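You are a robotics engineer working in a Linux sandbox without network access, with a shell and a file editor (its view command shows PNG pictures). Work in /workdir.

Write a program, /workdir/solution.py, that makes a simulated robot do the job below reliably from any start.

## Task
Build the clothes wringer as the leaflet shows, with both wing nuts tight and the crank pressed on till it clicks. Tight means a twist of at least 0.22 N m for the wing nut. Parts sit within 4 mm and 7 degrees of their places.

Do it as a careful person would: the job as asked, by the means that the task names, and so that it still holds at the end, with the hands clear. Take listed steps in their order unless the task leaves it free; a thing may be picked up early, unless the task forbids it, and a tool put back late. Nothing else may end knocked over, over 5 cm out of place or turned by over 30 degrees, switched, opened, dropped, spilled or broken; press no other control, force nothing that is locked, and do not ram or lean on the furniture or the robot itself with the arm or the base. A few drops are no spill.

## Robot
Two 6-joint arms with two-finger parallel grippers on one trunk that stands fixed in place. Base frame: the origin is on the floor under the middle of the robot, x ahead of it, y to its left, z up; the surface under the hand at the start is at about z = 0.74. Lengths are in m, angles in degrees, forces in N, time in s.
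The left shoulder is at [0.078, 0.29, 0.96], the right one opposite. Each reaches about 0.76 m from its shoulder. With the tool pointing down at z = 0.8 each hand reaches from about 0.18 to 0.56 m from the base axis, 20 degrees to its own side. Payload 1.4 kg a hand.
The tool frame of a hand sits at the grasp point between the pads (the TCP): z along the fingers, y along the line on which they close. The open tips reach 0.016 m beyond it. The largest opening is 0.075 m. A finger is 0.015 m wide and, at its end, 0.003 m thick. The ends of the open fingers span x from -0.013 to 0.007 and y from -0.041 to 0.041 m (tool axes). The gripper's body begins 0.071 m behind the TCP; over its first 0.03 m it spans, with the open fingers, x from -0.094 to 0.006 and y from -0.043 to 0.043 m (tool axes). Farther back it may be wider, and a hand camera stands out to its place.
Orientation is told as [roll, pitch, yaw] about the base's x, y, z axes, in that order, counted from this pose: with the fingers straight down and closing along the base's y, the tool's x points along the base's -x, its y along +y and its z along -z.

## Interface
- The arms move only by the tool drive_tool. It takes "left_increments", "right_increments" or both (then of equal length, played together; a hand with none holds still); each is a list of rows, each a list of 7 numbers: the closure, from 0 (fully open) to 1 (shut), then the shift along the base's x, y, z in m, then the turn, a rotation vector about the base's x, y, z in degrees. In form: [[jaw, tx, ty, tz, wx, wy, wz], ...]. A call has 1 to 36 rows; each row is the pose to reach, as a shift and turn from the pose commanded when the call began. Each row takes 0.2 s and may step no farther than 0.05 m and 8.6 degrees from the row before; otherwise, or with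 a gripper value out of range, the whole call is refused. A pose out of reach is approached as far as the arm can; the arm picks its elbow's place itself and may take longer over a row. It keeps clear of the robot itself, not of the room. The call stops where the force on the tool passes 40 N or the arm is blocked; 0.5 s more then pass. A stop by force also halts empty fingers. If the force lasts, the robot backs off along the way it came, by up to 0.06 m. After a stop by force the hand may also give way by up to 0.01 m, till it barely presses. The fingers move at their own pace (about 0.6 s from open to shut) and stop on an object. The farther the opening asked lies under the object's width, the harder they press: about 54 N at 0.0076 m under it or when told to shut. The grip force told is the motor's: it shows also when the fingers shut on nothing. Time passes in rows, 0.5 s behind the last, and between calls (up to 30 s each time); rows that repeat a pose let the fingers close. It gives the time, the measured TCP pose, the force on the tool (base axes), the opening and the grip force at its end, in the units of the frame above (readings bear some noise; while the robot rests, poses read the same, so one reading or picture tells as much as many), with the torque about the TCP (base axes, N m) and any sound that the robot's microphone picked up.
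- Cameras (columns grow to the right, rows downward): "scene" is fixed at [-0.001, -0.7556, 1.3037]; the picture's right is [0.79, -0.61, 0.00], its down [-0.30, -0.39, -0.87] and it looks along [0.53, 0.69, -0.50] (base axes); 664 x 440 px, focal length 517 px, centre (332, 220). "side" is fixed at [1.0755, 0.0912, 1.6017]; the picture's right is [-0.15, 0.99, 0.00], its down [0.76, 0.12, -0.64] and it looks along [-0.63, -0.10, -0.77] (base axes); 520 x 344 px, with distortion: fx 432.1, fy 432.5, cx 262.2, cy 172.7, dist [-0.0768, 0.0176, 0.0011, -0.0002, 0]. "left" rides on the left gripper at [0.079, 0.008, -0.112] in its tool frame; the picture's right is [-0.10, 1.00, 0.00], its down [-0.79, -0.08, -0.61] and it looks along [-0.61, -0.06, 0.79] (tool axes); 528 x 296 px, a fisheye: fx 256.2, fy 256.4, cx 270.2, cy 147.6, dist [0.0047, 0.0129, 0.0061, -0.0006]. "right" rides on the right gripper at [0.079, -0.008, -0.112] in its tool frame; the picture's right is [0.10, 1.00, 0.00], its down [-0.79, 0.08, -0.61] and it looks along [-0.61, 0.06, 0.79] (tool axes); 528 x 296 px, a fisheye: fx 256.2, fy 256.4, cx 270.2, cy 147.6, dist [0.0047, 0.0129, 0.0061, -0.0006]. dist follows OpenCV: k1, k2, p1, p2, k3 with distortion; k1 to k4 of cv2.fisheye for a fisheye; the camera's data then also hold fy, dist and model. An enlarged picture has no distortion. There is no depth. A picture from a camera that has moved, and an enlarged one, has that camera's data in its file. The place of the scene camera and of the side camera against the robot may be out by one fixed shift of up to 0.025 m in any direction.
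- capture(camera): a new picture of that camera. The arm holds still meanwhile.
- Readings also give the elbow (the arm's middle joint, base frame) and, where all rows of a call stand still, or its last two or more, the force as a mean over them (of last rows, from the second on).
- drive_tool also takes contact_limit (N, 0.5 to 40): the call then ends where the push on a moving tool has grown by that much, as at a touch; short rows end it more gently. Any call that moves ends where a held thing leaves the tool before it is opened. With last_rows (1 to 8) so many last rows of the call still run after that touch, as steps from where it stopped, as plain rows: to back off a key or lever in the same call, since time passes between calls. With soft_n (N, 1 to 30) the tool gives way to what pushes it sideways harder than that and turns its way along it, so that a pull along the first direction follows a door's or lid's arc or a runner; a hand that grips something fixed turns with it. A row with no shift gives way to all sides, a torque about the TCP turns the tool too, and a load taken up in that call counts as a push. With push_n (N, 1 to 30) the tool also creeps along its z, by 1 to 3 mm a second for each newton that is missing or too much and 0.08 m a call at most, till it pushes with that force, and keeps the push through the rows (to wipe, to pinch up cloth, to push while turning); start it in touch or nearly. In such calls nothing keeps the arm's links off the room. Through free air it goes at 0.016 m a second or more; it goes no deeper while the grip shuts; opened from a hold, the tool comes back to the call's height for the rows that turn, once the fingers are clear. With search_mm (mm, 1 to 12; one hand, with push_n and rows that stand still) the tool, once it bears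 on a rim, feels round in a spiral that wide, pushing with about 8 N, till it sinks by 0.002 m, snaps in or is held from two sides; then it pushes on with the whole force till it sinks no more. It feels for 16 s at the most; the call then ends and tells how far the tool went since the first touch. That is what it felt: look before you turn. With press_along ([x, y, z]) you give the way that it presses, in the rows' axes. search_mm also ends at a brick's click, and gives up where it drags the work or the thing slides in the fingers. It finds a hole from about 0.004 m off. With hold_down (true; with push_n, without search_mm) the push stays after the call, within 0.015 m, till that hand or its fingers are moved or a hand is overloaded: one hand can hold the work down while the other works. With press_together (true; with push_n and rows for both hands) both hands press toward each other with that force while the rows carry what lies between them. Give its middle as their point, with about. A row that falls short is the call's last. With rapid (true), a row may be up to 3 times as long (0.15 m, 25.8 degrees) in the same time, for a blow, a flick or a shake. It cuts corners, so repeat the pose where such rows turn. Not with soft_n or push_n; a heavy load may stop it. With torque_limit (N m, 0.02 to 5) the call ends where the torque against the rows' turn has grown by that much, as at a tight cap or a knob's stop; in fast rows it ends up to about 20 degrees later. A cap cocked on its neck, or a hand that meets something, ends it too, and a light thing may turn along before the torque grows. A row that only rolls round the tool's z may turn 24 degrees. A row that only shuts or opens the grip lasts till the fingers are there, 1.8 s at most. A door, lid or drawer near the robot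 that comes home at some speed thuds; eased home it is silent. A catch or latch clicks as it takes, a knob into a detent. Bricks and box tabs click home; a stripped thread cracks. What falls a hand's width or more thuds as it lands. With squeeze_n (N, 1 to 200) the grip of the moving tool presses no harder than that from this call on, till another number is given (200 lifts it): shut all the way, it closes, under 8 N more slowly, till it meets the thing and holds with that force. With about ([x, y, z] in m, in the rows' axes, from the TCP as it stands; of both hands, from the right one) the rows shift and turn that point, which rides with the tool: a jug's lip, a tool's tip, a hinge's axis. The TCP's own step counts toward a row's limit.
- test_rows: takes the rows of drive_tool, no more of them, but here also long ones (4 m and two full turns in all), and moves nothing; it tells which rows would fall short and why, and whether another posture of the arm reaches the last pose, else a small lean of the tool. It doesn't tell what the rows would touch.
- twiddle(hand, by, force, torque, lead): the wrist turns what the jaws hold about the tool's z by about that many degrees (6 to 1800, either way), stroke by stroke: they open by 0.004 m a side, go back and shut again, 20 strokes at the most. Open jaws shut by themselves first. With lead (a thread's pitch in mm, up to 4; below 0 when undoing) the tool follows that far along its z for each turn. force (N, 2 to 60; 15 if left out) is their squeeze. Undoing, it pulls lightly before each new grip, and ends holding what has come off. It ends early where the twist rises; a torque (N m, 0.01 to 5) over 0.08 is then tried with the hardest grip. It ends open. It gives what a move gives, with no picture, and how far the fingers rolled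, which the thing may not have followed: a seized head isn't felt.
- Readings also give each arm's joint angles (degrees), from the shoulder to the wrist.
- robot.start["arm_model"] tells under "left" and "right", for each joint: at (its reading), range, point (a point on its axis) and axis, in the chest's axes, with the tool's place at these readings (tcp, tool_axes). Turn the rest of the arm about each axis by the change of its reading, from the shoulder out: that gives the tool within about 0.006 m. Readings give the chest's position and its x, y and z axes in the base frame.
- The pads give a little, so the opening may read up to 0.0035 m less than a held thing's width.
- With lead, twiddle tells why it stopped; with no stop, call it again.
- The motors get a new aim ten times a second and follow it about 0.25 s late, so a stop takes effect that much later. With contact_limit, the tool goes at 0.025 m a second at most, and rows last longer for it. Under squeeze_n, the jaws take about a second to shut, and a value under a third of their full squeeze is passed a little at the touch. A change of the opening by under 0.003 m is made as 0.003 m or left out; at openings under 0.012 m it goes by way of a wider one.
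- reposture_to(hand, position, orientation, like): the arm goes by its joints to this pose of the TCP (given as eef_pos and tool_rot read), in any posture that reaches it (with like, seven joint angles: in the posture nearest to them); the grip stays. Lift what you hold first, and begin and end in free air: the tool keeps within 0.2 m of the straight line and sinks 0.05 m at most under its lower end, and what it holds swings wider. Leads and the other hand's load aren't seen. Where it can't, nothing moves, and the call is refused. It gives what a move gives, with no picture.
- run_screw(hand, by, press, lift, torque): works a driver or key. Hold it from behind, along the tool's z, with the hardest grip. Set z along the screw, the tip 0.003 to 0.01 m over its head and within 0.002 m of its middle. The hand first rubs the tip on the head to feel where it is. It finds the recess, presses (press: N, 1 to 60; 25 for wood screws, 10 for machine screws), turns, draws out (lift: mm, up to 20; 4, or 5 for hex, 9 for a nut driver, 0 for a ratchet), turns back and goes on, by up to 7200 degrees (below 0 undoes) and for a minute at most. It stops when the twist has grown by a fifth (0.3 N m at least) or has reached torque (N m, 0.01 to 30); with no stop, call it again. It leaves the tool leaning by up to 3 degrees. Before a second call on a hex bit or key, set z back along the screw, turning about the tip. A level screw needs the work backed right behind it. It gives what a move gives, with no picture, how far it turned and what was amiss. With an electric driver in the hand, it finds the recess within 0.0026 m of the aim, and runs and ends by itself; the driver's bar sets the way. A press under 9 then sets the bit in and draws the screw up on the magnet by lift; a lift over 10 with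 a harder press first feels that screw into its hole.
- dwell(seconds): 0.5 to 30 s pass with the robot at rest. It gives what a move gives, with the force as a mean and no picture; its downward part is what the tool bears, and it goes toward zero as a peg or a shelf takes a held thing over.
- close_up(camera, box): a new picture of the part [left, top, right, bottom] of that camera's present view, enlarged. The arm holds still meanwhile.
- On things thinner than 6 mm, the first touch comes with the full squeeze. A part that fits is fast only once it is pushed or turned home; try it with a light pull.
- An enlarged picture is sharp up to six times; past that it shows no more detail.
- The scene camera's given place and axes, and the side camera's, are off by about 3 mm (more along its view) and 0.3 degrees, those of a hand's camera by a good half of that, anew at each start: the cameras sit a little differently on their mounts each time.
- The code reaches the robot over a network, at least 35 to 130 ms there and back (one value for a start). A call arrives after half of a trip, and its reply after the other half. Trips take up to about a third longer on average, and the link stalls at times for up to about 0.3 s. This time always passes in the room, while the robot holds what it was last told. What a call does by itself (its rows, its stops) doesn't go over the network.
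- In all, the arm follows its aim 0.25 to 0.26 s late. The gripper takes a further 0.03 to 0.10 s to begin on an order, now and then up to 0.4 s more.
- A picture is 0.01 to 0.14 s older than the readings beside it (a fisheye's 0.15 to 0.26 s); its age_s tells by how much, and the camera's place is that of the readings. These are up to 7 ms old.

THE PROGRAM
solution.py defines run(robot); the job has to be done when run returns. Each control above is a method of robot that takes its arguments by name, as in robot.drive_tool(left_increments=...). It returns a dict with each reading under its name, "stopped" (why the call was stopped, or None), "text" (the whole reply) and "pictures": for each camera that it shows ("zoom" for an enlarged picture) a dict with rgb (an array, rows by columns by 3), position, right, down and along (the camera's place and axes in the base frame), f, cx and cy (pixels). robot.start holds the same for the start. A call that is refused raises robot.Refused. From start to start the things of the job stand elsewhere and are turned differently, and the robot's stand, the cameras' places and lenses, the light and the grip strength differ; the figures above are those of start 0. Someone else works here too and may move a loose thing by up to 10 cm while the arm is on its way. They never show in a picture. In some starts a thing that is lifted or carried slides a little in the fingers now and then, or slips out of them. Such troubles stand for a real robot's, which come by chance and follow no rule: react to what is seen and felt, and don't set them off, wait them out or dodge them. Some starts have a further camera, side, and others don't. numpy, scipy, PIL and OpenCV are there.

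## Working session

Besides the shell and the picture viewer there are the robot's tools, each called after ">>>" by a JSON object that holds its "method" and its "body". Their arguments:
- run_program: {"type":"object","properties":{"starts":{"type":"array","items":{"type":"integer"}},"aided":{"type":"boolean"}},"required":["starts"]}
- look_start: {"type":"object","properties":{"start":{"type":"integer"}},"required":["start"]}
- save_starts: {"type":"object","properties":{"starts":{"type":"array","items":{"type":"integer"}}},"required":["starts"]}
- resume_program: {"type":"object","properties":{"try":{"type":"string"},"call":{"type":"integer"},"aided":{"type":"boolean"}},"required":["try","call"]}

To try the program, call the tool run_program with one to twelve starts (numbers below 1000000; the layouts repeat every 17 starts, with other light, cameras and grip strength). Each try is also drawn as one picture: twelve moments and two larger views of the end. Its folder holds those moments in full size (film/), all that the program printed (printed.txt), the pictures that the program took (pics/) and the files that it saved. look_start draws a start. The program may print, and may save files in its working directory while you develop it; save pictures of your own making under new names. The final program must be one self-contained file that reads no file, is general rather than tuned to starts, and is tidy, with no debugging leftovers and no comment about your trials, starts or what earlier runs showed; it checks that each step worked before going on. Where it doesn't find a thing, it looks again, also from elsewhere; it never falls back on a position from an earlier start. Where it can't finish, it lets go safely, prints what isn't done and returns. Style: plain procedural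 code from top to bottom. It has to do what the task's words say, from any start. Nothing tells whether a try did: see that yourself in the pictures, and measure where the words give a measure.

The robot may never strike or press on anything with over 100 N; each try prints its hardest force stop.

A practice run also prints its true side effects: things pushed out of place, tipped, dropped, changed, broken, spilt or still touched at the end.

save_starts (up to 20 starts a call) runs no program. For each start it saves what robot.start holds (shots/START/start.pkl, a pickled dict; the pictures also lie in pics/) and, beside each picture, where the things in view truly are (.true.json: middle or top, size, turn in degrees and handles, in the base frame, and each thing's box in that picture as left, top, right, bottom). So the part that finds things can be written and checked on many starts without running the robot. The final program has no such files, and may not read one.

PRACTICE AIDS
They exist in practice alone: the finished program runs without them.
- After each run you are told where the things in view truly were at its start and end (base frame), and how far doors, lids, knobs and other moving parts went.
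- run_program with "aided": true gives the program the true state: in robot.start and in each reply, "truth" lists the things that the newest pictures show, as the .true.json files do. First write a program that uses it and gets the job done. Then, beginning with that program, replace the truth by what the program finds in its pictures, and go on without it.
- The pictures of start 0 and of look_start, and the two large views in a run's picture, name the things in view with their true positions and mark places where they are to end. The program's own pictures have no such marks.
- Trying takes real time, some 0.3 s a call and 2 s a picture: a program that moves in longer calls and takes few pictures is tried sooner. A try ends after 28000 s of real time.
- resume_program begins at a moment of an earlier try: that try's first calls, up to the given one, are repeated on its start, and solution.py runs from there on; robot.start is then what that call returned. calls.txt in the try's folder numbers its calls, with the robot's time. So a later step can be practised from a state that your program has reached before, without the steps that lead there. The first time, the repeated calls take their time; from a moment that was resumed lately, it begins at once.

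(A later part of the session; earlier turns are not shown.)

```bash
cd /workdir; cat src/65*.py src/70*.py
```

```text
# ---------------------------------------------------------------- finding things on the table

UPRIGHT = np.eye(3)
BOARD = 8 * MM
PLANKS = ('bridge', 'feed board')
LARGE_PARTS = ('drip pan', 'grey roller', 'cream roller', 'crank', *PLANKS)
SMALL_PARTS = ('bottom bearing', 'tall bearing', 'pinned bearing', 'spring', 'wing nut')
TINTS = {'drip pan': (0, -150, -250, 35), 'grey roller': (-100, -150, -200, 20), 'cream roller': (100, -150, -200, 25),
         'crank': (0, 250, 0, -75), 'bridge': (0, 250, -250, -5), 'feed board': (0, -250, 250, 5)}


def turned(rotations, first, last, step):
    return [rot(Z, yaw) @ rotation for rotation in rotations for yaw in np.arange(first, last, step)]


def ways_to_lie(kind, toppled=False):
    """The rotations in which a kind of part may be found."""
    if kind == 'spring':
        return turned([UPRIGHT], 0, 360, 90) + turned([rot(X, lean) @ rot(Z, spin) for lean in (90, 58) for spin in (0, 120, 240)], 0, 360, 15)
    if kind == 'wing nut':
        return turned([UPRIGHT] + toppled * [rot(X, 180)], 0, 180, 12) + turned([rot(X, 90), rot(X, 112)], 0, 360, 12)
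    if kind == 'crank':
        return turned([rot(Y, -90)] + toppled * [rot(Y, 90)], 0, 360, 10)
    if 'bearing' in kind:
        standing = turned([UPRIGHT], 0, 180, 12)
        leaning = [rot(Y, lean) @ rotation for lean in (20, -20) for rotation in standing]
        return standing + leaning + toppled * turned([rot(X, 180), rot(X, 90), rot(Y, 90)], 0, 360, 12)
    if kind == 'parts board':
        return turned([UPRIGHT], -3 - 9 * toppled, 4 + 9 * toppled, 3)
    return turned([UPRIGHT], 0, 360, 4) if toppled else turned([UPRIGHT, rot(Z, 180)][:1 + (kind == 'grey roller')], 82, 99, 4)


def resting(kind, rotation, point, level):
    """The pose of a part that is turned so and rests at that level, its middle over the point."""
    model = FRAME if kind == 'frame' else MODELS[kind]
    middle = rotation @ model.centre
    return pose((point[0] - middle[0], point[1] - middle[1], level - (model.corners @ rotation[2]).min()), rotation)


def masked_responses(view, shrink, known):
    """The edge maps of the view, blank at known bodies; of large ones, on which parts may lie, only at their edges."""
    maps = responses(view, shrink).copy()
    mask = np.zeros(maps.shape[1:], np.uint8)
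    for model, place in list(known) + view.screens:
        if model.size > 0.1:
            pixels = project(view, apply(place, model.points[visible_edges(view, model, place, most=3000)]))
            mask[tuple((pixels[:, ::-1] / shrink).astype(int).T)] = 1
        for corners in model.pieces if model.size <= 0.1 else ():
            points = apply(place, corners)
            if apply(inverse(view.pose), points)[:, 2].min() > 0.02:
                cv2.fillConvexPoly(mask, cv2.convexHull(((project(view, points) + 0.5) / shrink).astype(np.int32)), 1)
    mask = cv2.dilate(mask, np.ones((2 * round(4 / shrink) + 1,) * 2))
    mask[[0, -1]] = mask[:, [0, -1]] = 1
    maps[:, mask > 0] = 0.1
    return maps


def scan(view, maps, shrink, model, place, offsets):
    """The best of the offsets from a pose for the model's edges, as (score, pose)."""
    index = visible_edges(view, model, place, most=120, anywhere=True)
    index = index[np.searchsorted(np.cumsum(model.lengths[index]), np.linspace(0.005, 0.995, 90) * model.lengths[index].sum())]
    points = apply(place, model.points[index])
    normals = edge_pixels(view, points, model.tangents[index] @ place[:3, :3].T)[1]
    ways = np.round(np.arctan2(normals[:, 1], normals[:, 0]) * 8 / np.pi).astype(int) % 8
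    points = apply(inverse(view.pose), points).astype(np.float32)
    for some, kept in ((slice(2, None, 5), len(offsets) // 12 + 1), (slice(None), 1)):
        x, y, z = points[some].T[:, None] + (offsets @ view.pose[:3, :3]).astype(np.float32).T[:, :, None]
        scale = np.float32(view.f / shrink) / np.maximum(z, 0.02)
        rows = (y * scale + (view.cy / shrink + 0.5)).astype(np.int32).clip(0, maps.shape[1] - 1)
        columns = (x * scale + (view.cx / shrink + 0.5)).astype(np.int32).clip(0, maps.shape[2] - 1)
        scores = maps[ways[some], rows, columns].mean(1)
        offsets, best = offsets[np.argsort(-scores)[:kept]], scores.max()
    return best, shifted(place, offsets[0])


def candidates(view, kind, rotations, level, low, high, known=(), count=6):
    """The likeliest poses of a kind of thing whose middle lies between two corners of the table's plane."""
    model = FRAME if kind == 'frame' else MODELS[kind]
    step, tile = (4 * MM, 0.12) if model.size > 0.1 else (1.6 * MM, 0.05)
    depth = np.linalg.norm(np.r_[(np.array(low) + high) / 2, level] - view.pose[:3, 3])
    shrink = int(np.clip(round(0.7 * step * view.f / depth), 1, 6))
    maps = masked_responses(view, shrink, known)
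    steps = np.arange(-tile / 2, tile / 2, step)
    offsets = block(steps, steps, (0,))
    found = []
    for centre in block(*(np.arange(a + tile / 2, b + tile / 2, tile) for a, b in zip(low, high)), (level,)):
        if in_picture(view, project(view, centre), -0.4 * tile * view.f / depth):
            found += [scan(view, maps, shrink, model, resting(kind, rotation, centre, level), offsets) for rotation in rotations]
    chosen = []
    for score, place in sorted(found, key=lambda entry: -entry[0]):
        alike = sum(np.linalg.norm(apply(place, model.centre) - apply(other, model.centre)) < 0.012 for other in chosen)
        if alike < 2 and len(chosen) < count:
            chosen.append(place)
    return chosen


def on_level(view, pixel, level):
    """The point at that height which a pixel shows."""
    ray = view.pose[:3, :3] @ ((pixel[0] - view.cx) / view.f, (pixel[1] - view.cy) / view.f, 1)
    return view.pose[:3, 3] + ray * (level - view.pose[2, 3]) / min(ray[2], -0.05)


def busy_spots(view, known, level):
    """The points at a level around which edges gather that no known body explains, the busiest first."""
    scale = view.f / np.linalg.norm(on_level(view, np.array(view.rgb.shape[1::-1]) / 2, level) - view.pose[:3, 3]) / 2
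    maps = np.array([cv2.GaussianBlur(layer, (0, 0), 7 * MM * scale) for layer in masked_responses(view, 2, known)])
    busy = np.sort(maps, axis=0)[2:6].mean(0)
    rows, columns = np.nonzero((busy > 0.125) & (busy >= cv2.dilate(busy, np.ones((int(0.02 * scale) | 1,) * 2))))
    return [on_level(view, (2 * columns[k], 2 * rows[k]), level) for k in np.argsort(-busy[rows, columns])[:12]]


def holes_seen(view, model, place):
    """Evidence from whether a plank's holes look dark; its straight edges alone could be those of any board."""
    evidence = 0.0
    for hole in model.holes:
        points = apply(place, np.vstack([hole, hole + block((-5, 5), (-5, 5), (0,)) * MM]))
        pixels = project(view, points)
        if in_picture(view, pixels).all() and not screened(view.screens, view.pose[:3, 3], points).any():
            inside, *around = (view.tones[round(row), round(column)].mean() for column, row in pixels)
            evidence += 100 * (np.clip(min(around) - inside, 0, 0.5) - 0.25)
    return evidence


def tint_seen(view, kind, place, known):
    """Evidence from a large part's colour: how much lighter, redder and yellower than a plain grey it is."""
    line = block((0,), (-25, -35, -45), (-55.5,)) if kind == 'crank' else block((0,), range(-80, 81, 20), (5,))
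    points = apply(place, line * MM)
    pixels = project(view, points)
    pixels = pixels[in_picture(view, pixels) & ~screened(known + view.screens, view.pose[:3, 3], points)]
    if kind not in TINTS or not len(pixels):
        return 0.0
    red, green, blue = np.median([view.tones[round(row), round(column)] for column, row in pixels], axis=0)
    return np.clip(np.dot(TINTS[kind], (green - 5.3, red - green, green - blue, 1)), -50, 50)


def weigh(views, kind, place, known, in_line=True):
    """Fits a supposed part to the views, one after the other, and sums up the evidence for it.

    In line means that the pose already matches the first view.
    """
    model = MODELS[kind]
    spread = spread_of(5 * MM, (6, 6, 8)) if model.size < 0.1 else spread_of((8 * MM, 8 * MM, 2 * MM), (0.5, 0.5, 2))
    find = SimpleNamespace(kind=kind, evidence=0.0, score=0.0, sightings=0)
    for view in views:
        slack, pivot = spread + spread_of(1.5 * MM, 0.5), apply(place, model.centre)
        if in_line and view is views[0]:
            fit = refine([view], [(model, place)], pivot, slack, (8, 6, 4, 3), known)
        else:
            fit = register(view, (model, place), pivot, slack + spread_of(model.size / 60, 0), known, tries=2)
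        if fit.count > 12:
            find.evidence += (fit.count * (fit.score - 0.4) + holes_seen(view, model, fit.motion @ place)
                              + tint_seen(view, kind, fit.motion @ place, known))
            if fit.score > GOOD_FIT:
                place, spread = fit.motion @ place, inverse(inverse(slack) + fit.information)
                find.score, find.sightings = max(find.score, fit.score), find.sightings + 1
        if not find.sightings:
            break
    find.place, find.middle = place, apply(place, model.centre)
    return find


def lacking(kind):
    return 1 + (kind in SMALL_PARTS or kind == 'feed board') - sum(thing.kind == kind for thing in cell.things)


def overlap(first, second):
    """Whether one of two bodies has matter deep within the other's bounds."""
    for (model, place), (other, other_place) in ((first, second), (second, first)):
        cores = apply(inverse(other_place) @ place, 0.7 * model.outline + 0.3 * model.centre)
        if (distances(other, cores, 0.0) < -1.5 * MM).mean() > 0.02 or np.linalg.norm(cores.mean(0) - other.centre) < 0.012:
            return True
    return False


def accept(finds):
    """Takes the best find at each place for true, as far as such parts are lacking."""
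    taken = parts_known()
    for find in sorted(finds, key=lambda find: -find.evidence):
        body = MODELS[find.kind], find.place
        if find.evidence > 6 and find.score > 0.5 and not any(overlap(body, other) for other in taken):
            taken.append(body)
            if lacking(find.kind):
                cell.things.append(make_thing(find.kind, find.place))


def parts_known(but=None):
    return bodies_of(thing for thing in cell.things if thing.kind != 'parts board' and thing is not but)


def find_large_parts(areas, kinds, reach, toppled=False):
    """Looks within reach of the middles of some areas, a list of (middle, views).

    The planks come last: when other parts are known, their straight edges mislead less.
    """
    for some in ([kind for kind in kinds if kind not in PLANKS], [kind for kind in kinds if kind in PLANKS]):
        known, finds = parts_known(), []
        for kind in filter(lacking, some):
            level = cell.table + BOARD * (0 if kind == 'parts board' else 1 + (kind in PLANKS))
            for middle, views in areas:
                finds += [weigh([view] + [other for other in views if other is not view], kind, place, known)
                          for view in views for place in candidates(view, kind, ways_to_lie(kind, toppled), level,
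                                                                    middle[:2] - reach, middle[:2] + reach, known)]
        accept(finds)


def find_small_parts(views, kinds, toppled=False):
    known, finds = parts_known(), []
    steps = np.arange(-15, 16, 1.5) * MM
    for view in views:
        maps = masked_responses(view, 3, known)
        for spot in busy_spots(view, known, cell.table + 0.02) if any(map(lacking, kinds)) else ():
            if any(find.score > 0.62 and find.sightings > 1 and np.linalg.norm(find.middle - spot) < 0.02 for find in finds):
                continue
            for kind in filter(lacking, kinds):
                scans = [scan(view, maps, 3, MODELS[kind], resting(kind, rotation, spot, cell.table + 0.006), block(steps, steps, (0,)))
                         for rotation in ways_to_lie(kind, toppled)]
                finds += [weigh([view] + [other for other in views if other is not view], kind, place, known)
                          for score, place in sorted(scans, key=lambda entry: -entry[0])[:3] if score > 0.3]
    accept(finds)


def frame_in(view, yaws):
    """The best pose and score of the frame in a view of the whole table."""
    places = candidates(view, 'frame', turned([UPRIGHT], *yaws), cell.table, (0.25, -0.36), (0.85, 0.36))
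    fits = [refine([view], [(FRAME, place)], apply(place, FRAME.centre), spread_of(0.015, (0.3, 0.3, 4)), (6, 4, 3))
            for place in places]
    return max(((fit.motion @ place, fit.score) for fit, place in zip(fits, places)), key=lambda entry: entry[1])


def in_frame(*point):
    return apply(cell.frame.pose, point)


def sight_frame(arm, bearing, leans=(50, 60, 40)):
    """Measures the frame, and with it the arm, from a good way off."""
    middle = in_frame(0, 0.04 * arm.side, 0.09)
    bearings = 180 - arm.side * (bearing + np.array([0, -15, 15, -30]))
    return look_from(arm, middle, 0.36, directions(leans, bearings)) and observe(snap(arm, middle, 0.17), cell.frame, 25)


def find_frame():
    """Finds the frame roughly with a fixed camera, then exactly with both hands' cameras."""
    cameras = [name for name in ('scene', 'side') if name in cell.robot.start['pictures']]
    for camera, yaws in [('scene', (-18, 19, 6))] + [(name, (-90, 90, 6)) for name in cameras]:
        height, width = cell.robot.start['pictures'][camera]['rgb'].shape[:2]
        view = make_view(cell.robot.close_up(camera=camera, box=[0, 0, width, height])['pictures']['zoom'])
        place, score = frame_in(view, yaws)
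        if score > 0.5:
            cell.frame = make_thing('frame', pose((*place[:2, 3], cell.table), rot(Z, yaw_of(place))))
            cell.things = [cell.frame]
            set_doubt(FRAME_ERRORS, spread_of((0.025, 0.025, 0.003), (0.05, 0.05, 1)))
        for arm in cell.arms:
            park(arm)
        if score > 0.5 and all([calibrate(arm) for arm in cell.arms]):
            cell.table = cell.frame.pose[2, 3]
            cell.fixtures.append((LEAFLET, cell.frame.pose))
            return
    raise RuntimeError('the frame was not found')


def yaw_of(place):
    return np.degrees(np.arctan2(place[1, 0], place[0, 0]))


def calibrate(arm):
    set_jaws(arm, OPENING)
    find_fingers(arm)
    seen = sum(sight_frame(arm, bearing) for bearing in (50, 5))
    park(arm)
    return seen > 0


def views_of(arm, point, distance, radius, leans, bearing):
    """A list with one view of a point from above, or an empty one if the camera can't get there."""
    if not look_from(arm, point, distance, directions(leans, 180 - arm.side * (bearing + np.array([0, -20, 20, -45, 45, 80])))):
        return []
    view = snap(arm, point, radius)
    observe(view, cell.frame, 8)
    return [view]


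def survey():
    """Finds the loose parts, which are laid out beside the frame and before it."""
    beside, before = [], []
    for arm in cell.arms:
        beside.append(views_of(arm, in_frame(-0.08, 0.31 * arm.side, 0.02), 0.47, 0.25, (35, 45, 25), 10)
                      + views_of(arm, in_frame(-0.17, 0.29 * arm.side, 0.02), 0.34, 0.17, (20, 30, 10), -10))
        before += views_of(arm, in_frame(-0.17, 0.12 * arm.side, 0.02), 0.3, 0.115, (20, 30, 10), 30)
        before += views_of(arm, in_frame(-0.17, 0, 0.02), 0.3, 0.115, (30, 20, 40), 50)
        park(arm)
    for view in sum(beside, before):
        update_view(view)
    find_large_parts([(in_frame(-0.165, 0, 0), before)], ['parts board'], 0.06)
    find_large_parts([(in_frame(-0.07, 0.32 * arm.side, 0), views) for arm, views in zip(cell.arms, beside)], LARGE_PARTS, 0.17)
    find_small_parts(before, SMALL_PARTS)
    search(in_frame(-0.17, 0, 0))


def forget_gone(views):
    """Forgets the loose parts that the views should show but don't."""
    for thing in held_by(None):
        if thing.kind in SMALL_PARTS + LARGE_PARTS:
            others = bodies_of(other for other in cell.things if other is not thing)
            middle = apply(thing.pose, thing.model.centre)
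            showing = [view for view in views if in_picture(view, project(view, middle), 60)
                       and not screened(others + view.screens, view.pose[:3, 3], middle[None])[0]]
            if len(showing) > 1 and not any(weigh([view], thing.kind, thing.pose, others, False).sightings for view in showing):
                forget(thing)


def forget(thing):
    cell.things = [other for other in cell.things if other is not thing]
    cell.subject = None


def search(near):
    """Looks for the parts that are lacking, from a point outward, over all the table in reach."""
    spots = block(np.arange(0.27, 0.7, 0.14), np.arange(-0.56, 0.6, 0.16), (cell.table + 0.02,))
    spots = spots[np.argsort(np.linalg.norm(spots - near, axis=1))]
    for spot in [np.r_[near[:2], cell.table + 0.02], *spots]:
        small, large = (list(filter(lacking, kinds)) for kinds in (SMALL_PARTS, LARGE_PARTS))
        if not small + large:
            break
        arm = min(cell.arms, key=lambda arm: np.linalg.norm(arm.foot - spot) + len(held_by(arm)))
        park(other_arm(arm))
        distance, radius = (0.3, 0.125) if small else (0.42, 0.23)
        views = views_of(arm, spot, distance, radius, (20, 30, 10, 45), -10) + views_of(arm, spot, distance, radius, (35, 45, 25), 50)
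        forget_gone(views)
        for toppled in (False, True):
            find_small_parts(views, SMALL_PARTS, toppled)
        find_large_parts([(spot, views)], LARGE_PARTS, 0.17, True)
```

```bash
cd /workdir; cat src/75*.py src/80*.py
```

```text
# ---------------------------------------------------------------- choosing grips
# A grip is the tool's pose in the part's frame. Grips and the postures that they ask for are given
# costs, which grow as reach, room or hold get scarce and are infinite where these are lacking.

PAD_SPOT, TIP_SPOT = np.array([(-1, 0, 7), (1.5, 0, 11.5)]) * MM
PAD = np.array([(x, 0, z) for z in np.arange(15, -10, -2) for x in np.arange(5.5, 0.9 * (z - 16), -2)]) * MM
SLACK = 3 * MM


def pinches(kind):
    """The ways to pinch a part, in mm: the closing axis, the width, the points between the pads and a cost."""
    spokes = [rot(Y, angle) @ X for angle in range(0, 180, 15)]
    if 'bearing' in kind:
        height = {'bottom bearing': 20, 'tall bearing': 45, 'pinned bearing': 18}[kind]
        levels = [level for level in (3, 8, 14, 22, 31, 37, 42) if level <= height] + [height - 2] * (height < 25)
        return [(Y, 27, block((-11, -4, 4, 11), (0,), levels), 0), (X, 37.8, block((0,), (-11.6, 11.6), levels[::2]), 2)]
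    if 'roller' in kind:
        return [(spoke, 44, block((0,), (-25, 0, 25), (0,)) + out * np.cross(spoke, Y), 0) for spoke in spokes for out in (-4, 4)]
    if kind == 'spring':
        return [(rot(X, 90) @ spoke, 16.6, block((0,), (0,), (4, 10, 20.6, 26.6)), 0) for spoke in spokes]
    if kind in PLANKS:
        width, thickness = (56, 12) if kind == 'bridge' else (46, 10)
        inward, middle = width / 2 - 13, (thickness / 2,)
        return [(X, width, block((0,), (-132, -120, -90, -60, -30, 0, 30, 60, 90, 120, 132), (thickness - 3,)), 0),
                (Z, thickness, block((-inward, inward), (-80, -40, 0, 40, 80), middle), 0),
                (Z, thickness, block((-17, -13, 13, 17), (-131, -125, 125, 131), middle), 0)]
    if kind == 'wing nut':
        return [(X, 35.5, block((0,), (0,), (13, 16)), 0), (Y, 4, block((-13.5, 13.5), (0,), (15, 18)), 0.5),
                (Y, 15.6, block((0,), (0,), (6, 9)), 0.5)]
    if kind == 'crank':
        return ([(spoke, 22.2, block((0,), (-28, -40), (-55.5,)), 0) for spoke in spokes[::2]]
                + [(spoke, 21, block((0,), (4, 9), (0,)), 0) for spoke in spokes[::2]]
                + [(Y, 5.6, block((0,), (-2.8,), (-22, -30)), 0), (X, 21, block((0,), (-2.8,), (-18, -30)), 0)])
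    return [(X, 0.8, block((-49.6, 49.6), (-60, -40, -20, 0, 20, 40, 60), (13, 16)), 0)]


@cache
def grips_of(kind):
    """All grips on a kind of part, with their widths and costs."""
    model = MODELS[kind]
    solid = make_model([corners / MM for corners in model.pieces], 9)
    rows = []
    for axis, width, points, cost in pinches(kind):
        first = unit(np.cross(axis, Y if abs(axis[1]) < 0.5 and kind != 'spring' else Z))
        rotations = [rot(axis, angle) @ np.column_stack([np.cross(side * axis, first), side * axis, first])
                     for side in (1, -1) for angle in range(0, 360, 10)]
        spots = [PAD_SPOT] + (kind in ('wing nut', 'spring')) * [TIP_SPOT]
        poses = np.array([pose(point * MM - rotation @ spot, rotation) for spot in spots for point in points for rotation in rotations])
        touch = np.minimum(*(distances(solid, apply(poses, PAD + side * (width / 2 - 0.4) * MM * Y), MM) < 0.3 * MM
                             for side in (1, -1)))
        area = 4 * touch.sum(1) + 1e-9
        middle = apply(inverse(poses), model.centre[None])[:, 0] - 4 * touch @ PAD / area[:, None]
        costs = cost + 50 / area + (np.linalg.norm(middle, axis=1) / (0.035 if 'roller' in kind else 0.08)) ** 2
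        free = clearance(gripper(width * MM + 2 * SLACK), poses, [(solid, np.eye(4))], SLACK) > SLACK - MM
        rows += [(place, width * MM, cost) for place, cost, good in zip(poses, costs, free & (area > 25)) if good]
    return SimpleNamespace(**dict(zip(('poses', 'widths', 'costs'), map(np.array, zip(*rows)))))


def some_of(grips, index):
    return SimpleNamespace(poses=grips.poses[index], widths=grips.widths[index], costs=grips.costs[index])


def grip_on(thing):
    """The present grip on a held part, as a set of one."""
    return SimpleNamespace(poses=inverse(thing.pose)[None], widths=np.array([thing.width]), costs=np.zeros(1))


def symmetries(kind):
    """The motions that leave a part the same as far as its use goes."""
    if kind in ('crank', 'grey roller'):
        ends = [np.eye(4)]
    else:
        ends = [np.eye(4), turn(X if kind == 'spring' else Z, 180)]
    if 'roller' in kind or kind == 'spring':
        spins = [turn(Z if kind == 'spring' else Y, angle) for angle in range(0, 360, 15)]
    else:
        spins = [np.eye(4), turn(X, 180)] if kind == 'tall bearing' else [np.eye(4)]
    middle = pose(MODELS[kind].centre * Z * (kind != 'crank'))
    return np.array([middle @ end @ spin @ inverse(middle) for end in ends for spin in spins])


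def reach_costs(arm, tools, ways=()):
    """What it costs the arm to reach the tool poses, and these shifted by each of the ways."""
    room = np.min([leeway(postures_for(arm, pose(way) @ tools)) for way in [0 * Z, *ways]], axis=0)
    return np.where(room > 2, 8 / (room.clip(2) + 1), np.inf)


def room_costs(tools, widths, obstacles, floor):
    """What the gripper's nearness to the obstacles and the floor costs, with its jaws a little wider than the widths."""
    _, some, back = np.unique(np.column_stack([np.round(tools.reshape(-1, 16), 4) + 0.0, widths]), axis=0,
                              return_index=True, return_inverse=True)
    tools, widths, room = tools[some], widths[some], np.zeros(len(some))
    for width in np.unique(widths):
        index = np.flatnonzero(widths == width)
        parts = gripper(width + 2 * SLACK)
        room[index] = np.minimum(2 * (height_of(parts[:2], tools[index]) - floor) + MM,
                                 (height_of(parts[2:], tools[index]) - cell.table - BOARD) / 2)
        for movers, share, least in ((parts[:2], 1, 0), (parts[2:], 0.5, 4 * MM)):
            index = index[room[index] > 0]
            room[index] = np.minimum(room[index], share * (clearance(movers, tools[index], obstacles, 8 * MM / share + least) - least))
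    return np.where(room > 0, 6 * MM / (room.clip(0) + MM), np.inf)[back.ravel()]


def costs_at(arm, grips, places, obstacles, floor, ways=(), extra=0.0):
    """The costs of the grips (rows) on a part at each of the places (columns).

    Without ways, the hand comes along its own axis and leaves upward. Poses that were tried in vain cost more.
    """
    tools = (places[None] @ grips.poses[:, None]).reshape(-1, 4, 4)
    costs = reach_costs(arm, tools, ways or (-0.045 * tools[:, :3, 2], 0.04 * Z)) + (extra + np.zeros((len(grips.poses), len(places)))).ravel()
    index = np.flatnonzero(costs < np.inf)
    costs[index] += room_costs(tools[index], np.repeat(grips.widths, len(places))[index], obstacles, floor)
    for tried in arm.tried:
        costs[index] += 2 * (np.linalg.norm((tools[index] - tried)[:, :3] * (1, 1, 1, 15), axis=(1, 2)) < 0.6)
    return costs.reshape(len(grips.poses), len(places))


def obstacles_for(thing):
    return bodies_of(other for other in cell.things if other is not thing and other.holder not in cell.arms) + cell.fixtures


def floor_under(model, place):
    return np.clip(apply(place, model.corners)[:, 2].min(), cell.table, cell.table + BOARD)


def pick_costs(arm, thing, grips):
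    place = place_of(thing)
    return grips.costs + costs_at(arm, grips, place[None], obstacles_for(thing), floor_under(thing.model, place))[:, 0]


def seat_costs(arm, thing, grips, seat):
    """For each grip, the least cost of bringing the part to its seat, and the pose in which to let go of it."""
    options = [(cell.frame.pose @ place @ symmetry, cost, height) for place, cost, height in seat.releases
               for symmetry in symmetries(thing.kind)]
    costs = np.full((len(grips.poses), len(options)), np.inf)
    way = cell.frame.pose[:3, :3] @ seat.way
    for height in sorted({height for _, _, height in options}):
        columns = [number for number, option in enumerate(options) if option[2] == height]
        extra = np.array([options[number][1] for number in columns])
        rows = np.flatnonzero(costs.min(1) > extra.min() + 2)
        costs[np.ix_(rows, columns)] = costs_at(
            arm, some_of(grips, rows), np.array([options[number][0] for number in columns]), obstacles_for(thing),
            cell.table, [-way * (seat.mouth + 0.015 - height)], extra)
    return costs.min(1), [options[number] for number in costs.argmin(1)]


def likely(costs, count):
    """The indices of up to so many of the cheaper entries, varied but with the very cheapest."""
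    order = np.argsort(costs)
    order = order[costs[order] < min(costs.min() + 3, 1e3)]
    return order[np.unique((np.linspace(0, 1, count) ** 1.5 * (len(order) - 1)).astype(int))] if len(order) else order


def stages(thing):
    """The poses in which a small part can be set down on the parts board, where it has most room."""
    boards = [other for other in cell.things if other.kind == 'parts board']
    if thing.kind not in SMALL_PARTS or not boards:
        return np.zeros((0, 4, 4))
    spots = apply(boards[0].pose, block((-0.033, -0.015, 0.005, 0.03), np.arange(-0.135, 0.14, 0.015), (BOARD,)))
    room = np.min([distances(model, apply(inverse(place), spots + 0.01 * Z), 0.09) for model, place in parts_known(but=thing)], axis=0)
    rests = turned([UPRIGHT] + (thing.kind == 'wing nut') * [rot(X, 90)], 0, 360, 30)
    places = []
    while room.max() > 0.028 and len(places) < 4 * len(rests):
        spot = spots[room.argmax()]
        places += [resting(thing.kind, rest, spot, cell.table + BOARD) for rest in rests]
        room[np.linalg.norm(spots - spot, axis=1) < 0.05] = 0
    return np.array(places).reshape(-1, 4, 4)


def meeting_places(thing):
    """The poses in free air in which a part can go from one hand to the other."""
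    rolls = range(0, 360, 45) if thing.kind == 'crank' or thing.kind in SMALL_PARTS else (0, 45, -45)
    places = np.array([pose(point, rotation) @ pose(-thing.model.centre)
                       for point in block((0.3, 0.38), (-0.1, 0, 0.1), (cell.table + 0.15, cell.table + 0.27))
                       for rotation in turned([rot(Y, roll) for roll in rolls], 0, 360, 30)])
    return places[clearance([(thing.model, np.eye(4))], places, obstacles_for(thing), 0.04) > 0.035]


def onward_costs(thing, seat):
    """For each arm, what each grip on the part costs from when it is taken until the part is in its seat."""
    grips = grips_of(thing.kind)
    return {arm.name: grips.costs + seat_costs(arm, thing, grips, seat)[0] for arm in cell.arms}


def ways_by_stage(arm, thing, grips, onward):
    """For each grip, the least cost of setting the part down and taking it anew, and where to do so."""
    places, obstacles, floor = stages(thing), obstacles_for(thing), cell.table + BOARD
    after = np.full(len(places), np.inf)
    for taker in cell.arms if len(places) else ():
        index = likely(onward[taker.name], 150)
        costs = costs_at(taker, some_of(grips_of(thing.kind), index), places, obstacles, floor)
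        after = np.vstack([after, costs + onward[taker.name][index, None]]).min(0)
    if not (after < np.inf).any():
        return np.full(len(grips.poses), np.inf), None
    costs = costs_at(arm, grips, places, obstacles, floor, extra=after + 2.5)
    return costs.min(1), places[costs.argmin(1)]


def ways_by_hand(arm, thing, grips, onward):
    """For each grip, the least cost of passing the part to the other hand, where to do so and that hand's grip."""
    taker, places, obstacles = other_arm(arm), meeting_places(thing), obstacles_for(thing)
    index = likely(onward[taker.name], 60)
    if not len(index):
        return np.full(len(grips.poses), np.inf), None, None
    takes = some_of(grips_of(thing.kind), index)
    given = costs_at(arm, grips, places, obstacles, cell.table + 0.02, extra=5 * (places[:, 2, 3] - cell.table))
    taken = costs_at(taker, takes, places, obstacles, cell.table + 0.02) + onward[taker.name][index, None]
    costs, choices = [], []
    for grip, width, give in zip(grips.poses, grips.widths, given):
        giver = [(model, grip @ pose(-back * Z) @ offset) for model, offset in gripper(width + 0.012) for back in (0, 0.035)]
        room = np.min([clearance(gripper(takes.widths.max() + 0.016), takes.poses @ pose(-back * Z), giver, 0.03)
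                       for back in (0, 0.025, 0.05)], axis=0)
        total = give + taken + np.where(room > 5 * MM, 0.03 / room.clip(MM), np.inf)[:, None]
        for _ in range(8):
            j, k = np.unravel_index(total.argmin(), total.shape)
            if total[j, k] == np.inf or arms_pass(arm, places[k] @ grip, places[k] @ takes.poses[j]):
                break
            total[np.linalg.norm(takes.poses[:, :3, :3] - takes.poses[j, :3, :3], axis=(1, 2)) < 0.5, k] = np.inf
        else:
            total[j, k] = np.inf
        costs.append(total[j, k] + (1 if thing.kind in LARGE_PARTS else 5))
        choices.append((j, k))
    return np.array(costs), places[[k for _, k in choices]], [some_of(takes, [j]) for j, _ in choices]


def arms_pass(arm, tool, other_tool):
    """Whether the wrists and forearms stay clear while the other hand comes along its axis to its pose."""
    ours = arm_bodies(arm, tool, 0.03)
    for back in (0, 0.05):
        theirs = arm_bodies(other_arm(arm), other_tool @ pose(-back * Z), 0.03)
        if min(clearance(a[4:], np.eye(4)[None], b, 0.02)[0] for a, b in ((ours, theirs), (theirs, ours))) < 0.015:
            return False
    return True


def choose_pick(things, seat):
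    """The part, the arm and the grip with which the seat is filled at the least cost."""
    options = []
    for thing in things:
        grips, onward = grips_of(thing.kind), onward_costs(thing, seat)
        for arm in cell.arms:
            picks = pick_costs(arm, thing, grips)
            total = picks + onward[arm.name] - grips.costs
            index = likely(picks, 150)
            if len(index) and total.min() > picks.min() + 6:
                total[index] = np.minimum(total[index], picks[index] + ways_by_stage(arm, thing, some_of(grips, index), onward)[0])
            index = likely(picks, 30)
            if len(index) and total.min() > picks.min() + (5 if thing.kind in LARGE_PARTS else 14):
                total[index] = np.minimum(total[index], picks[index] + ways_by_hand(arm, thing, some_of(grips, index), onward)[0])
            total = np.minimum(total, picks + 100)
            options.append((total.min(), thing, arm, total.argmin()))
    cost, thing, arm, index = min(options, key=lambda option: option[0])
    if cost == np.inf:
        raise RuntimeError(f'no grip on the {seat.kind} is in reach')
    return thing, arm, some_of(grips, [index])


# ---------------------------------------------------------------- where the parts belong, in the frame's axes

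def make_seat(kind, point, mouth, heights, cost=0.0, rotation=UPRIGHT, way=-Z, sites=((0, 0, 0),), aim=(1.2, 0.5)):
    """A part's place, given in mm. Coming along the way, the part meets its guides at the mouth's distance from there.

    It may be let go at the heights, each mm of which has a cost. The sites are the points of the part that
    have to be brought within the aim, across and along the rollers.
    """
    place = pose(np.array(point) * MM, rotation)
    releases = [(shifted(place, -height * MM * way), cost * height, height * MM) for height in heights]
    return SimpleNamespace(kind=kind, place=place, mouth=mouth * MM, way=way, releases=releases,
                           sites=np.array(sites) * MM, aim=np.array(aim) * MM, part=None)


def pan_seat():
    seat = make_seat('drip pan', (0, 0, 10), 4, (1,), sites=((-50, 95, 0), (-50, -95, 0)), aim=(1.8, 1.8))
    edge = pose((-50 * MM, 0, 11 * MM))
    seat.releases += [(edge @ turn(Y, -lean) @ inverse(edge) @ seat.releases[0][0], lean / 10, MM) for lean in (10, 20, 30)]
    return seat


def leaflet_seats():
    """The seats in the order of the leaflet's steps."""
    ends = (126, -126)
    holes = [(0, y, 0) for y in ends]
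    return [
        pan_seat(),
        *(make_seat('bottom bearing', (0, y, 67), 117, range(20, 100, 10), 0.05) for y in ends),
        make_seat('grey roller', (0, 0, 86.3), 110, (1, 6, 12), 0.15, sites=holes, aim=(3, 1.5)),
        *(make_seat('tall bearing', (0, y, 87), 97, range(1, 72, 10), 0.05) for y in ends),
        make_seat('cream roller', (0, 0, 131.3), 65, (1, 6, 12, 18), 0.15, sites=holes, aim=(3, 1.5)),
        *(make_seat('pinned bearing', (0, y, 132), 52, (14, 20, 26, 32, 38), 0.05) for y in ends),
        *(make_seat('spring', (0, y, 150), 14, (2, 5, 8, 10), 0.2, aim=(1, 1)) for y in ends),
        make_seat('bridge', (0, 0, 184), 22, (1, 5, 9), 0.2, sites=((-20.7, 126, 0), (20.7, -126, 0)), aim=(0.7, 0.7)),
        *(make_seat('wing nut', (-20.7 * np.sign(y), y, 196), 10, (9,), aim=(0.6, 0.6)) for y in ends),
        *(make_seat('feed board', (x, 0, 96), 15, (1, 4, 7, 9), 0.2, sites=holes, aim=(1, 1)) for x in (56.5, -56.5)),
        make_seat('crank', (0, -171, 86.3), 18, (0,), way=Y, sites=((0, 18, 0),), aim=(0.7, 0.7)),
    ]
```

```bash
cd /workdir; cat src/85*.py src/90*.py; cat dev/build.py dev/hook.py dev/x4.py dev/lg.sh dev/ov.py dev/fake.py
```

```text
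# ---------------------------------------------------------------- taking and passing on

def middle_of(thing):
    return apply(place_of(thing), thing.model.centre)


def lose(thing, why):
    """Gives up on a part's pose, to look for the part anew."""
    cell.last_seen = middle_of(thing)
    forget(thing)
    raise RuntimeError(f'the {thing.kind} {why}')


def look_at_grip(arm, thing):
    """Looks at the part where the fingers are, or are going. Tells whether it is there."""
    ahead = apply(true_pose(arm), 0.02 * Z)
    if thing.kind in SMALL_PARTS:
        return observe(snap(arm, middle_of(thing), 0.05), thing)
    return observe(snap(arm, ahead, 0.08 if thing.kind == 'crank' else 0.2), thing)


def widest_slack(arm, thing, grip):
    """How far the jaws can stand off the part at a grip without touching anything."""
    tool = (place_of(thing) @ grip.poses[0])[None]
    for slack in (9 * MM, 7 * MM, 5 * MM):
        width = min(OPENING, grip.widths[0] + 2 * slack)
        if clearance(gripper(width), tool, surroundings(arm))[0] > 2.5 * MM:
            return slack
    return SLACK + 0.5 * MM


def take(arm, thing, grip):
    """Brings the open hand to a grip on a part, looking at the part on the way, and shuts it."""
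    def tool(back):
        return place_of(thing) @ grip.poses[0] @ pose(-back * Z)

    width = grip.widths[0]
    arm.tried.append(tool(0))
    set_jaws(arm, width + 2 * widest_slack(arm, thing, grip))
    for back in (0.075, 0.06, 0.045):
        postures = postures_for(arm, np.array([tool(back), tool(back - 0.015)]))
        if leeway(postures).min() > 2 and room_along(arm, postures).min() > 5 * MM:
            break
    travel(arm, tool(back))
    if thing.holder in cell.arms:
        take_up(thing, 1.5 * MM, 1)
    else:
        take_up(thing, 4 * MM, 3 if thing.kind in SMALL_PARTS else (0.5, 0.5, 1.5))
    if not look_at_grip(arm, thing):
        lose(thing, 'is not where it was')
    glide(arm, tool(0.028), pace=0.012)
    if not look_at_grip(arm, thing):
        lose(thing, 'has gone from where it was')
    glide(arm, tool(0), pace=0.007)
    if gap(true_pose(arm), tool(0))[0] > 1.5 * MM:
        glide(arm, tool(0), pace=0.007)
    shift, spin = difference(inverse(tool(0)) @ true_pose(arm), np.eye(4))
    set_jaws(arm, 0)
    if not width - 4.5 * MM < arm.width < width + 3 * MM:
        let_go(arm, width)
        lose(thing, 'was missed by the fingers')
    thing.holder, thing.width = arm, width
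    thing.pose = inverse(grip.poses[0] @ pose(shift * (1, 0, 1), rot(spin * Y)))


def let_go(arm, width, slack=SLACK + MM):
    """Opens the jaws a little and draws the hand back."""
    set_jaws(arm, width + 2 * slack)
    tool = true_pose(arm)
    back = -tool[:3, 2]
    runs = [pose(np.outer((0.008, 0.016, 0.024, 0.032), way)) @ tool for way in (back, unit(Z + back), Z, unit(Z - X), unit(back - X))]
    merits = [room_along(arm, postures_for(arm, run)).clip(None, 6 * MM).sum() + 0.01 * min(leeway(postures_for(arm, run)).min(), 0) for run in runs]
    glide(arm, runs[np.argmax(np.round(merits, 3))][-1], pace=0.012)


def check_hold(arm, thing):
    """Makes sure that the part is in the hand, and measures how it sits there."""
    if thing.width > 3 * MM and arm.width < max(thing.width - 5 * MM, 0.6 * MM):
        lose(thing, 'has slipped out of the fingers')
    cell.subject = thing
    set_doubt(SUBJECT_ERRORS, spread_of((1.5 * MM, 0.5 * MM, 1.5 * MM), (1, 4, 1), thing.pose[:3, :3].T))
    if not look_at_grip(arm, thing):
        lose(thing, 'is not seen in the hand')


def pick_up(arm, thing, grip):
    park(other_arm(arm))
    take(arm, thing, grip)
    glide(arm, shifted(true_pose(arm), 0.04 * Z), pace=0.012)
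    check_hold(arm, thing)


def set_down(arm, thing, place):
    park(other_arm(arm))
    tool = place @ inverse(thing.pose)
    travel(arm, shifted(tool, 0.02 * Z))
    check_hold(arm, thing)
    glide(arm, shifted(place @ inverse(thing.pose), 0.5 * MM * Z), pace=0.005)
    thing.pose, thing.holder = place, None
    let_go(arm, thing.width, widest_slack(arm, thing, SimpleNamespace(poses=[inverse(place) @ tool], widths=[thing.width])))


def pass_on(arm, thing, place, grip):
    taker, width = other_arm(arm), thing.width
    park(taker)
    travel(arm, place @ inverse(thing.pose))
    check_hold(arm, thing)
    take(taker, thing, grip)
    let_go(arm, width, 6 * MM)
    park(arm)
    check_hold(taker, thing)


def carry_on(thing, seat):
    """Takes a held part one step nearer to its seat: into it, to the other hand, or down for a better grip."""
    arm, grip = thing.holder, grip_on(thing)
    (direct,), (release,) = seat_costs(arm, thing, grip, seat)
    if direct > 6:
        onward = onward_costs(thing, seat)
        (staged,), stage = ways_by_stage(arm, thing, grip, onward)
        (passed,), meeting, takes = ways_by_hand(arm, thing, grip, onward)
        if passed < min(direct - 2, staged):
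            return pass_on(arm, thing, meeting[0], takes[0])
        if staged < direct - 2:
            return set_down(arm, thing, stage[0])
    if direct == np.inf:
        raise RuntimeError(f'the {thing.kind} is held in a way that leads nowhere')
    return insert(arm, thing, seat, inverse(cell.frame.pose) @ release[0], release[2])


# ---------------------------------------------------------------- fitting parts into their seats

def site_points(seat, level):
    """The seat's sites with the part at that distance from its place."""
    return apply(cell.frame.pose, apply(seat.place, seat.sites) - level * seat.way)


def across(seat, vectors):
    """The two components, in the frame's axes, that lie across the seat's way."""
    return np.delete(vectors, np.abs(seat.way).argmax(), axis=-1)


def vagueness(seat, spread):
    """How large a spread of a site's place is against the seat's aim."""
    axes = cell.frame.pose[:3, :3]
    return (np.sqrt(across(seat, np.diag(axes.T @ spread[:3, :3] @ axes))) / seat.aim).max()


def post_watcher(arm, thing, seat, level):
    """Brings the other hand's camera to where it tells most of how the part lies to its seat. Tells whether it could."""
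    watcher, points, screens = other_arm(arm), site_points(seat, level), arm_bodies(arm)
    sides = directions((40, 60, 78), 180 - watcher.side * np.arange(-60, 121, 15))
    for distance in np.array([0.22, 0.29]) + 0.4 * np.ptp(points[:, 1]):
        costs = np.zeros(len(sides))
        for point in points:
            belief = inverse(doubt_against_frame(thing, point) + spread_of(0.7 * MM, 0.3))
            for number, side in enumerate(sides):
                blur = sum(blur_from(points.mean(0) + distance * side, point, body, screens) for body in (cell.frame, thing))
                costs[number] += 25 * np.log(vagueness(seat, inverse(belief + inverse(blur)))) / len(points)
        if look_from(watcher, points.mean(0), distance, sides, costs):
            return True
    return False


def measure(cameras, thing, seat, level, radius=0.06):
    """Looks at the frame and the part at the seat's sites. Tells whether the part was seen."""
    points = site_points(seat, level)
    seen = False
    for camera in cameras:
        eye = apply(true_pose(camera), camera.mount[:3, 3])
        screens = bodies_of([cell.frame]) + [body for arm in cell.arms for body in arm_bodies(arm)[:3]]
        shown = [point for point in points if in_lens(camera, point)[1]
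                 and screened(screens, eye, point + block((-15, 15), (-15, 15), (5, 20)) * MM).mean() < 0.8]
        for point, reach in [(point, radius) for point in shown] if shown and radius < 0.1 else [(points.mean(0), 0.2)]:
            view = snap(camera, point, reach)
            observe(view, cell.frame, 6)
            seen |= observe(view, thing)
    return seen


def offsets(thing, seat, wanted):
    """How far the part's sites lie from where a pose wants them, in the frame's axes."""
    symmetry = min(symmetries(thing.kind), key=lambda symmetry: gap(cell.frame.pose @ seat.place @ symmetry, wanted)[1])
    sites = apply(inverse(symmetry), seat.sites)
    return (apply(place_of(thing), sites) - apply(wanted, sites)) @ cell.frame.pose[:3, :3]


def insert(arm, thing, seat, release, height):
    """Lines the held part up before its seat, eases it in as far as the release and lets go."""
    def part_at(level):
        return cell.frame.pose @ shifted(release, (height - level) * seat.way)

    def tool_at_level(level):
        return part_at(level) @ inverse(thing.pose)

    def level_now():
        return height - offsets(thing, seat, part_at(height)).mean(0) @ seat.way

    park(other_arm(arm))
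    hover = seat.mouth + 4 * MM
    way = cell.frame.pose[:3, :3] @ seat.way
    arm.tried.append(tool_at_level(height))
    travel(arm, tool_at_level(hover + 0.014))
    check_hold(arm, thing)
    measure([arm], thing, seat, hover + 0.014)
    cameras = [other_arm(arm)] * post_watcher(arm, thing, seat, hover + 0.014) + [arm]
    measure(cameras[:-1], thing, seat, hover + 0.014, 0.2)
    measure(cameras[:-1], thing, seat, hover + 0.014)
    for _ in range(6):
        settle(arm, tool_at_level(hover), way)
        measure(cameras, thing, seat, hover)
        if (np.abs(across(seat, offsets(thing, seat, part_at(hover)))) < seat.aim).all():
            break
    entered = max(height, seat.mouth - 0.01)
    drive(arm, [shifted(arm.command, (level_now() - entered) * way)] * 3, 0.002)
    if level_now() > entered + 4 * MM:
        measure(cameras, thing, seat, entered)
        drive(arm, [arm.command] * 3, push_n=6, search_mm=4, press_along=way.tolist())
        arm.command = arm.reading
    measure(cameras, thing, seat, entered)
    glide(arm, tool_at_level(height), pace=0.006)
    thing.pose = min(seat.place @ symmetries(thing.kind), key=lambda place: gap(place, release)[1])
    thing.holder = cell.frame
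    seat.part = thing
    let_go(arm, thing.width)
    take_up(thing, 2 * MM, 2)
    measure(cameras, thing, seat, 0)


def fill(seat):
    for arm in cell.arms:
        arm.tried = []
    while seat.part is None:
        held = [thing for arm in cell.arms for thing in held_by(arm)]
        if held:
            carry_on(held[0], seat)
        else:
            thing, arm, grip = choose_pick([thing for thing in held_by(None) if thing.kind == seat.kind], seat)
            pick_up(arm, thing, grip)
import sys,glob
# usage: build.py final | [experiment.py] [resume-checkpoint]
src=''.join(open(f).read() for f in sorted(glob.glob('/workdir/src/*.py')))
args=sys.argv[1:]
if args!=['final']:
    src+=open('/workdir/dev/hook.py').read()+open('/workdir/dev/hook2.py').read()
    ck=[a for a in args if ':' in a];R=None
    if ck:
        run,n=ck[0].split(':');R=glob.glob('/workdir/runs/%s*/st/ck%04d.pkl'%(run,int(n)))[0];print(R)
    src+=f'RESUME={R!r}\n'
    for a in args:
        if a.endswith('.py'): src+=open('/workdir/dev/'+a).read()
compile(src,'solution.py','exec');open('/workdir/solution.py','w').write(src)


# ================= DEV HOOK (not part of the final program)
import sys, os, pickle, time, io, json, traceback
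np.set_printoptions(suppress=True, precision=2, linewidth=200)
DEV = SimpleNamespace(calls=0, t=0.0, n=0, pending=None, truth={}, t0=time.time(), quiet=False)
_NAMED = {id(m): k for k, m in {**MODELS, 'FRAME': FRAME, 'HAND': HAND, 'CAMERA': CAMERA, 'STAND': STAND, 'WRIST': WRIST, 'FOREARM': FOREARM, 'LEAFLET': LEAFLET, 'F1': FINGERS[1], 'F-1': FINGERS[-1]}.items()}
_BYNAME = {**MODELS, 'FRAME': FRAME, 'HAND': HAND, 'CAMERA': CAMERA, 'STAND': STAND, 'WRIST': WRIST, 'FOREARM': FOREARM, 'LEAFLET': LEAFLET, 'F1': FINGERS[1], 'F-1': FINGERS[-1]}
class _P(pickle.Pickler):
    def persistent_id(self, o):
        if isinstance(o, Proxy): return 'robot'
        if isinstance(o, np.ndarray) and o.ndim == 3 and o.dtype == np.float32: return 'none'
        if isinstance(o, np.ndarray) and o.shape == (296, 528, 3): return 'lens'
        return _NAMED.get(id(o))
class _U(pickle.Unpickler):
    def persistent_load(self, k): return np.zeros((296, 528, 3), np.uint8) if k == 'lens' else _BYNAME.get(k)
def dump(o, f):
    with open(f, 'wb') as h: _P(h).dump(o)
def undump(f): return _U(open(f, 'rb')).load()
def restore(f):
    d = undump(f); vars(cell).clear(); vars(cell).update(d['cell'])
    for a in cell.arms: vars(a).setdefault('tried', [])
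    for v in d.get('views', []):
        v.tones = cv2.GaussianBlur(np.log(v.rgb.astype(np.float32) + 25), (0, 0), 0.7); v.responses = {}
    return d
def fresh_seats():
    old = cell.seats; cell.seats = leaflet_seats()
    for a, b in zip(old, cell.seats): b.part = a.part
def log(*a): print(f'[{DEV.calls} {DEV.t:.0f}s]', *a)
def mm(v): return np.round(np.asarray(v) * 1e3, 1)
def rel(a, b):
    s, w = difference(a, b); return f'{mm(s)} {np.round(w, 1)}'
class Proxy:
    def __init__(s, r): s.r = r; s.start = r.start; s.Refused = r.Refused
    def __getattr__(s, name):
        def f(**k):
            r = getattr(s.r, name)(**k); DEV.calls += 1; DEV.t = r.get('time_s', DEV.t); DEV.reply = r
            if r.get('truth'): DEV.truth = r['truth']
            if r.get('stopped'): log('STOPPED', r['stopped'])
            for key in r:
                if 'sound' in key or 'heard' in key: log('SOUND', r[key])
            return r
        return f
def draw(view, bodies, text=''):
    im = view.rgb[:, :, ::-1].copy()
    for k, (m, p) in enumerate(bodies):
        i = visible_edges(view, m, p, [b for j, b in enumerate(bodies) if j != k], most=700)
        for u, v in project(view, apply(p, m.points[i])): cv2.circle(im, (int(u * 16), int(v * 16)), 10, ((0, 255, 255), (255, 0, 255), (255, 255, 0), (0, 255, 0))[k % 4], -1, cv2.LINE_AA, 4)
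    cv2.putText(im, text, (3, im.shape[0] - 6), 0, .5, (0, 0, 255), 1)
    return im
def flush_view():
    if DEV.pending is not None:
        n, view = DEV.pending; DEV.pending = None
        cv2.imwrite(f'ov/{n:04d}.jpg', draw(view, bodies_of(cell.things), f'{n} {view.arm.name}'), [1, 88])
def _wrap(name, before=None, after=None):
    if name not in globals(): return
    f = globals()[name]
    def g(*a, **k):
        if before: before(*a, **k)
        r = f(*a, **k)
        if after: after(r, *a, **k)
        return r
    globals()[name] = g
def _snapped(view, *a, **k):
    DEV.pending = (DEV.calls, view); dump(dict(cell=vars(cell), views=[view]), f'st/{DEV.calls:04d}.pkl')
def _fitted(fit, view, thing, *a, **k):
    if not DEV.quiet: log(' fit', view.arm.name[0], thing.kind, f'{fit.score:.2f} n{fit.count:.0f} x{fit.twist @ fit.weight @ fit.twist:.0f} e{fit.evidence:.0f}' + ('' if fit.doubt is cell.doubt else ' BOLD'), mm(fit.twist[:3]), np.round(np.degrees(fit.twist[3:]), 1))
def checkpoint(tag):
    flush_view(); dump(dict(cell=vars(cell), calls=DEV.calls), f'st/ck{DEV.calls:04d}.pkl'); log('== CK', tag, f'wall {time.time() - DEV.t0:.0f} cpu {time.process_time():.0f}')
def hooks():
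    _wrap('snap', lambda *a, **k: flush_view(), _snapped)
    _wrap('drive', lambda *a, **k: flush_view())
    _wrap('fit_in', None, _fitted)
    _wrap('settle', None, lambda r, arm, target, *a, **k: log(' settle', arm.name[0], rel(true_pose(arm), target)))
    if 'more_hooks' in globals(): more_hooks()
_run = globals().get('run')
def run(robot):
    sys.stdout = open('out.txt', 'w', buffering=1); os.makedirs('ov', exist_ok=True); os.makedirs('st', exist_ok=True)
    hooks(); robot = Proxy(robot)
    try:
        if RESUME:
            d = restore(RESUME); cell.robot = robot; fresh_seats(); DEV.calls = d['calls']
        globals().get('experiment', _run)(robot)
    except Exception:
        traceback.print_exc(file=sys.stdout)
    flush_view(); log('END', f'wall {time.time() - DEV.t0:.0f} cpu {time.process_time():.0f}')
def experiment(robot):
    if not RESUME:
        set_up(robot);find_frame();cell.seats=leaflet_seats();survey()
    for seat in cell.seats[:UPTO]: fill(seat)
UPTO=7
#!/bin/bash
# lg.sh [run] [pattern to drop]
d=$(ls -d /workdir/runs/${1}* | tail -1); echo $d; grep -v -E '^\s+(~|\^|r = f|File "solution.py", line [0-9]+, in (g|run|experiment)$|globals)' $d/out.txt | grep -v -E "${2:-XXXX}" | sed -E 's/ +/ /g; s/\[ /[/g; s/ \]/]/g; s/File "solution.py", //'
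# ov.py RUN ncols scale n n1-n2 ... (prefix r: raw picture; f: film) -> v/s.png
import sys;sys.path.insert(0,'/workdir/dev')
from tools import *
d=rundir(sys.argv[1] if sys.argv[1]!='last' else '');nc=int(sys.argv[2]);sc=float(sys.argv[3]);ims=[];G=None
have=sorted(int(os.path.basename(f)[:4]) for f in glob.glob(d+'/ov/*.jpg'))
for a in sys.argv[4:]:
    if a[0]=='f': ims.append(cv2.imread(sorted(glob.glob(d+'/film/*'))[int(a[1:])]));continue
    raw=a[0]=='r';a=a.lstrip('r');lo,hi=(map(int,a.split('-')) if '-' in a else (int(a),int(a)))
    for n in have:
        if lo<=n<=hi:
            if raw:
                G=G or everything();im=G['undump'](d+'/st/%04d.pkl'%n)['views'][0].rgb[:,:,::-1].copy();cv2.putText(im,str(n),(3,14),0,.5,(0,0,255),1)
            else: im=cv2.imread(d+'/ov/%04d.jpg'%n)
            ims.append(im)
tile([cv2.resize(i,None,fx=sc,fy=sc,interpolation=cv2.INTER_AREA if sc<1 else cv2.INTER_CUBIC) for i in ims],nc)
# fake.py CKFILE [first last] : kinematic dry run of the planner from a checkpoint
import sys;sys.path.insert(0,'/workdir/dev')
from tools import *
g=everything();globals().update(g)
def f_drive(arm,commands,pace=.04,**o):
    motor=arm.joints;n=0
    for a,b in zip([arm.command]+list(commands),commands):
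        l,an=gap(a,b);n+=int(max(l/pace,an/min(7.5,400*pace)))+1
    for j in joints_for(arm,np.array(commands))-arm.sag: motor=motor.clip(j-LAG,j+LAG)
    follow_play(arm,commands);arm.command=commands[-1]
    if leeway(motor)<-1: log('  !! leeway',motor)
    arm.joints=motor;arm.reading=tool_at(arm,motor);arm.width=arm.opening if arm.opening>0 else FK.width
    DEV.calls+=1;DEV.t+=.2*n+.7
FK=SimpleNamespace(width=0)
g['drive']=f_drive
def f_snap(arm,*a): DEV.calls+=1;DEV.t+=.5;return SimpleNamespace(arm=arm)
g['snap']=f_snap;g['observe']=lambda *a,**k:True;g['checkpoint']=lambda t:log('==',t,f'cpu {time.process_time():.0f}')
g['more_hooks']()
_t=g['take']
def f_take(arm,thing,grip,*a,**k): FK.width=grip.widths[0];return _t(arm,thing,grip,*a,**k)
g['take']=f_take
if __name__=='__main__':
    f=sys.argv[1];f=f if '/' in f else f'/workdir/ck/{f}.pkl'
    restore(f);cell.seats=leaflet_seats()
    a,b=(map(int,sys.argv[2:4]) if len(sys.argv)>3 else (0,17))
    for k,seat in enumerate(cell.seats[:b]):
        if k<a:
            th=[t for t in held_by(None) if t.kind==seat.kind][0];th.holder,th.pose,seat.part=cell.frame,seat.place,th
        else:
            try: g['fill'](seat)
            except Exception: traceback.print_exc(limit=-3,file=sys.stdout);dump(dict(cell=vars(cell)),'/tmp/fail.pkl');break
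```

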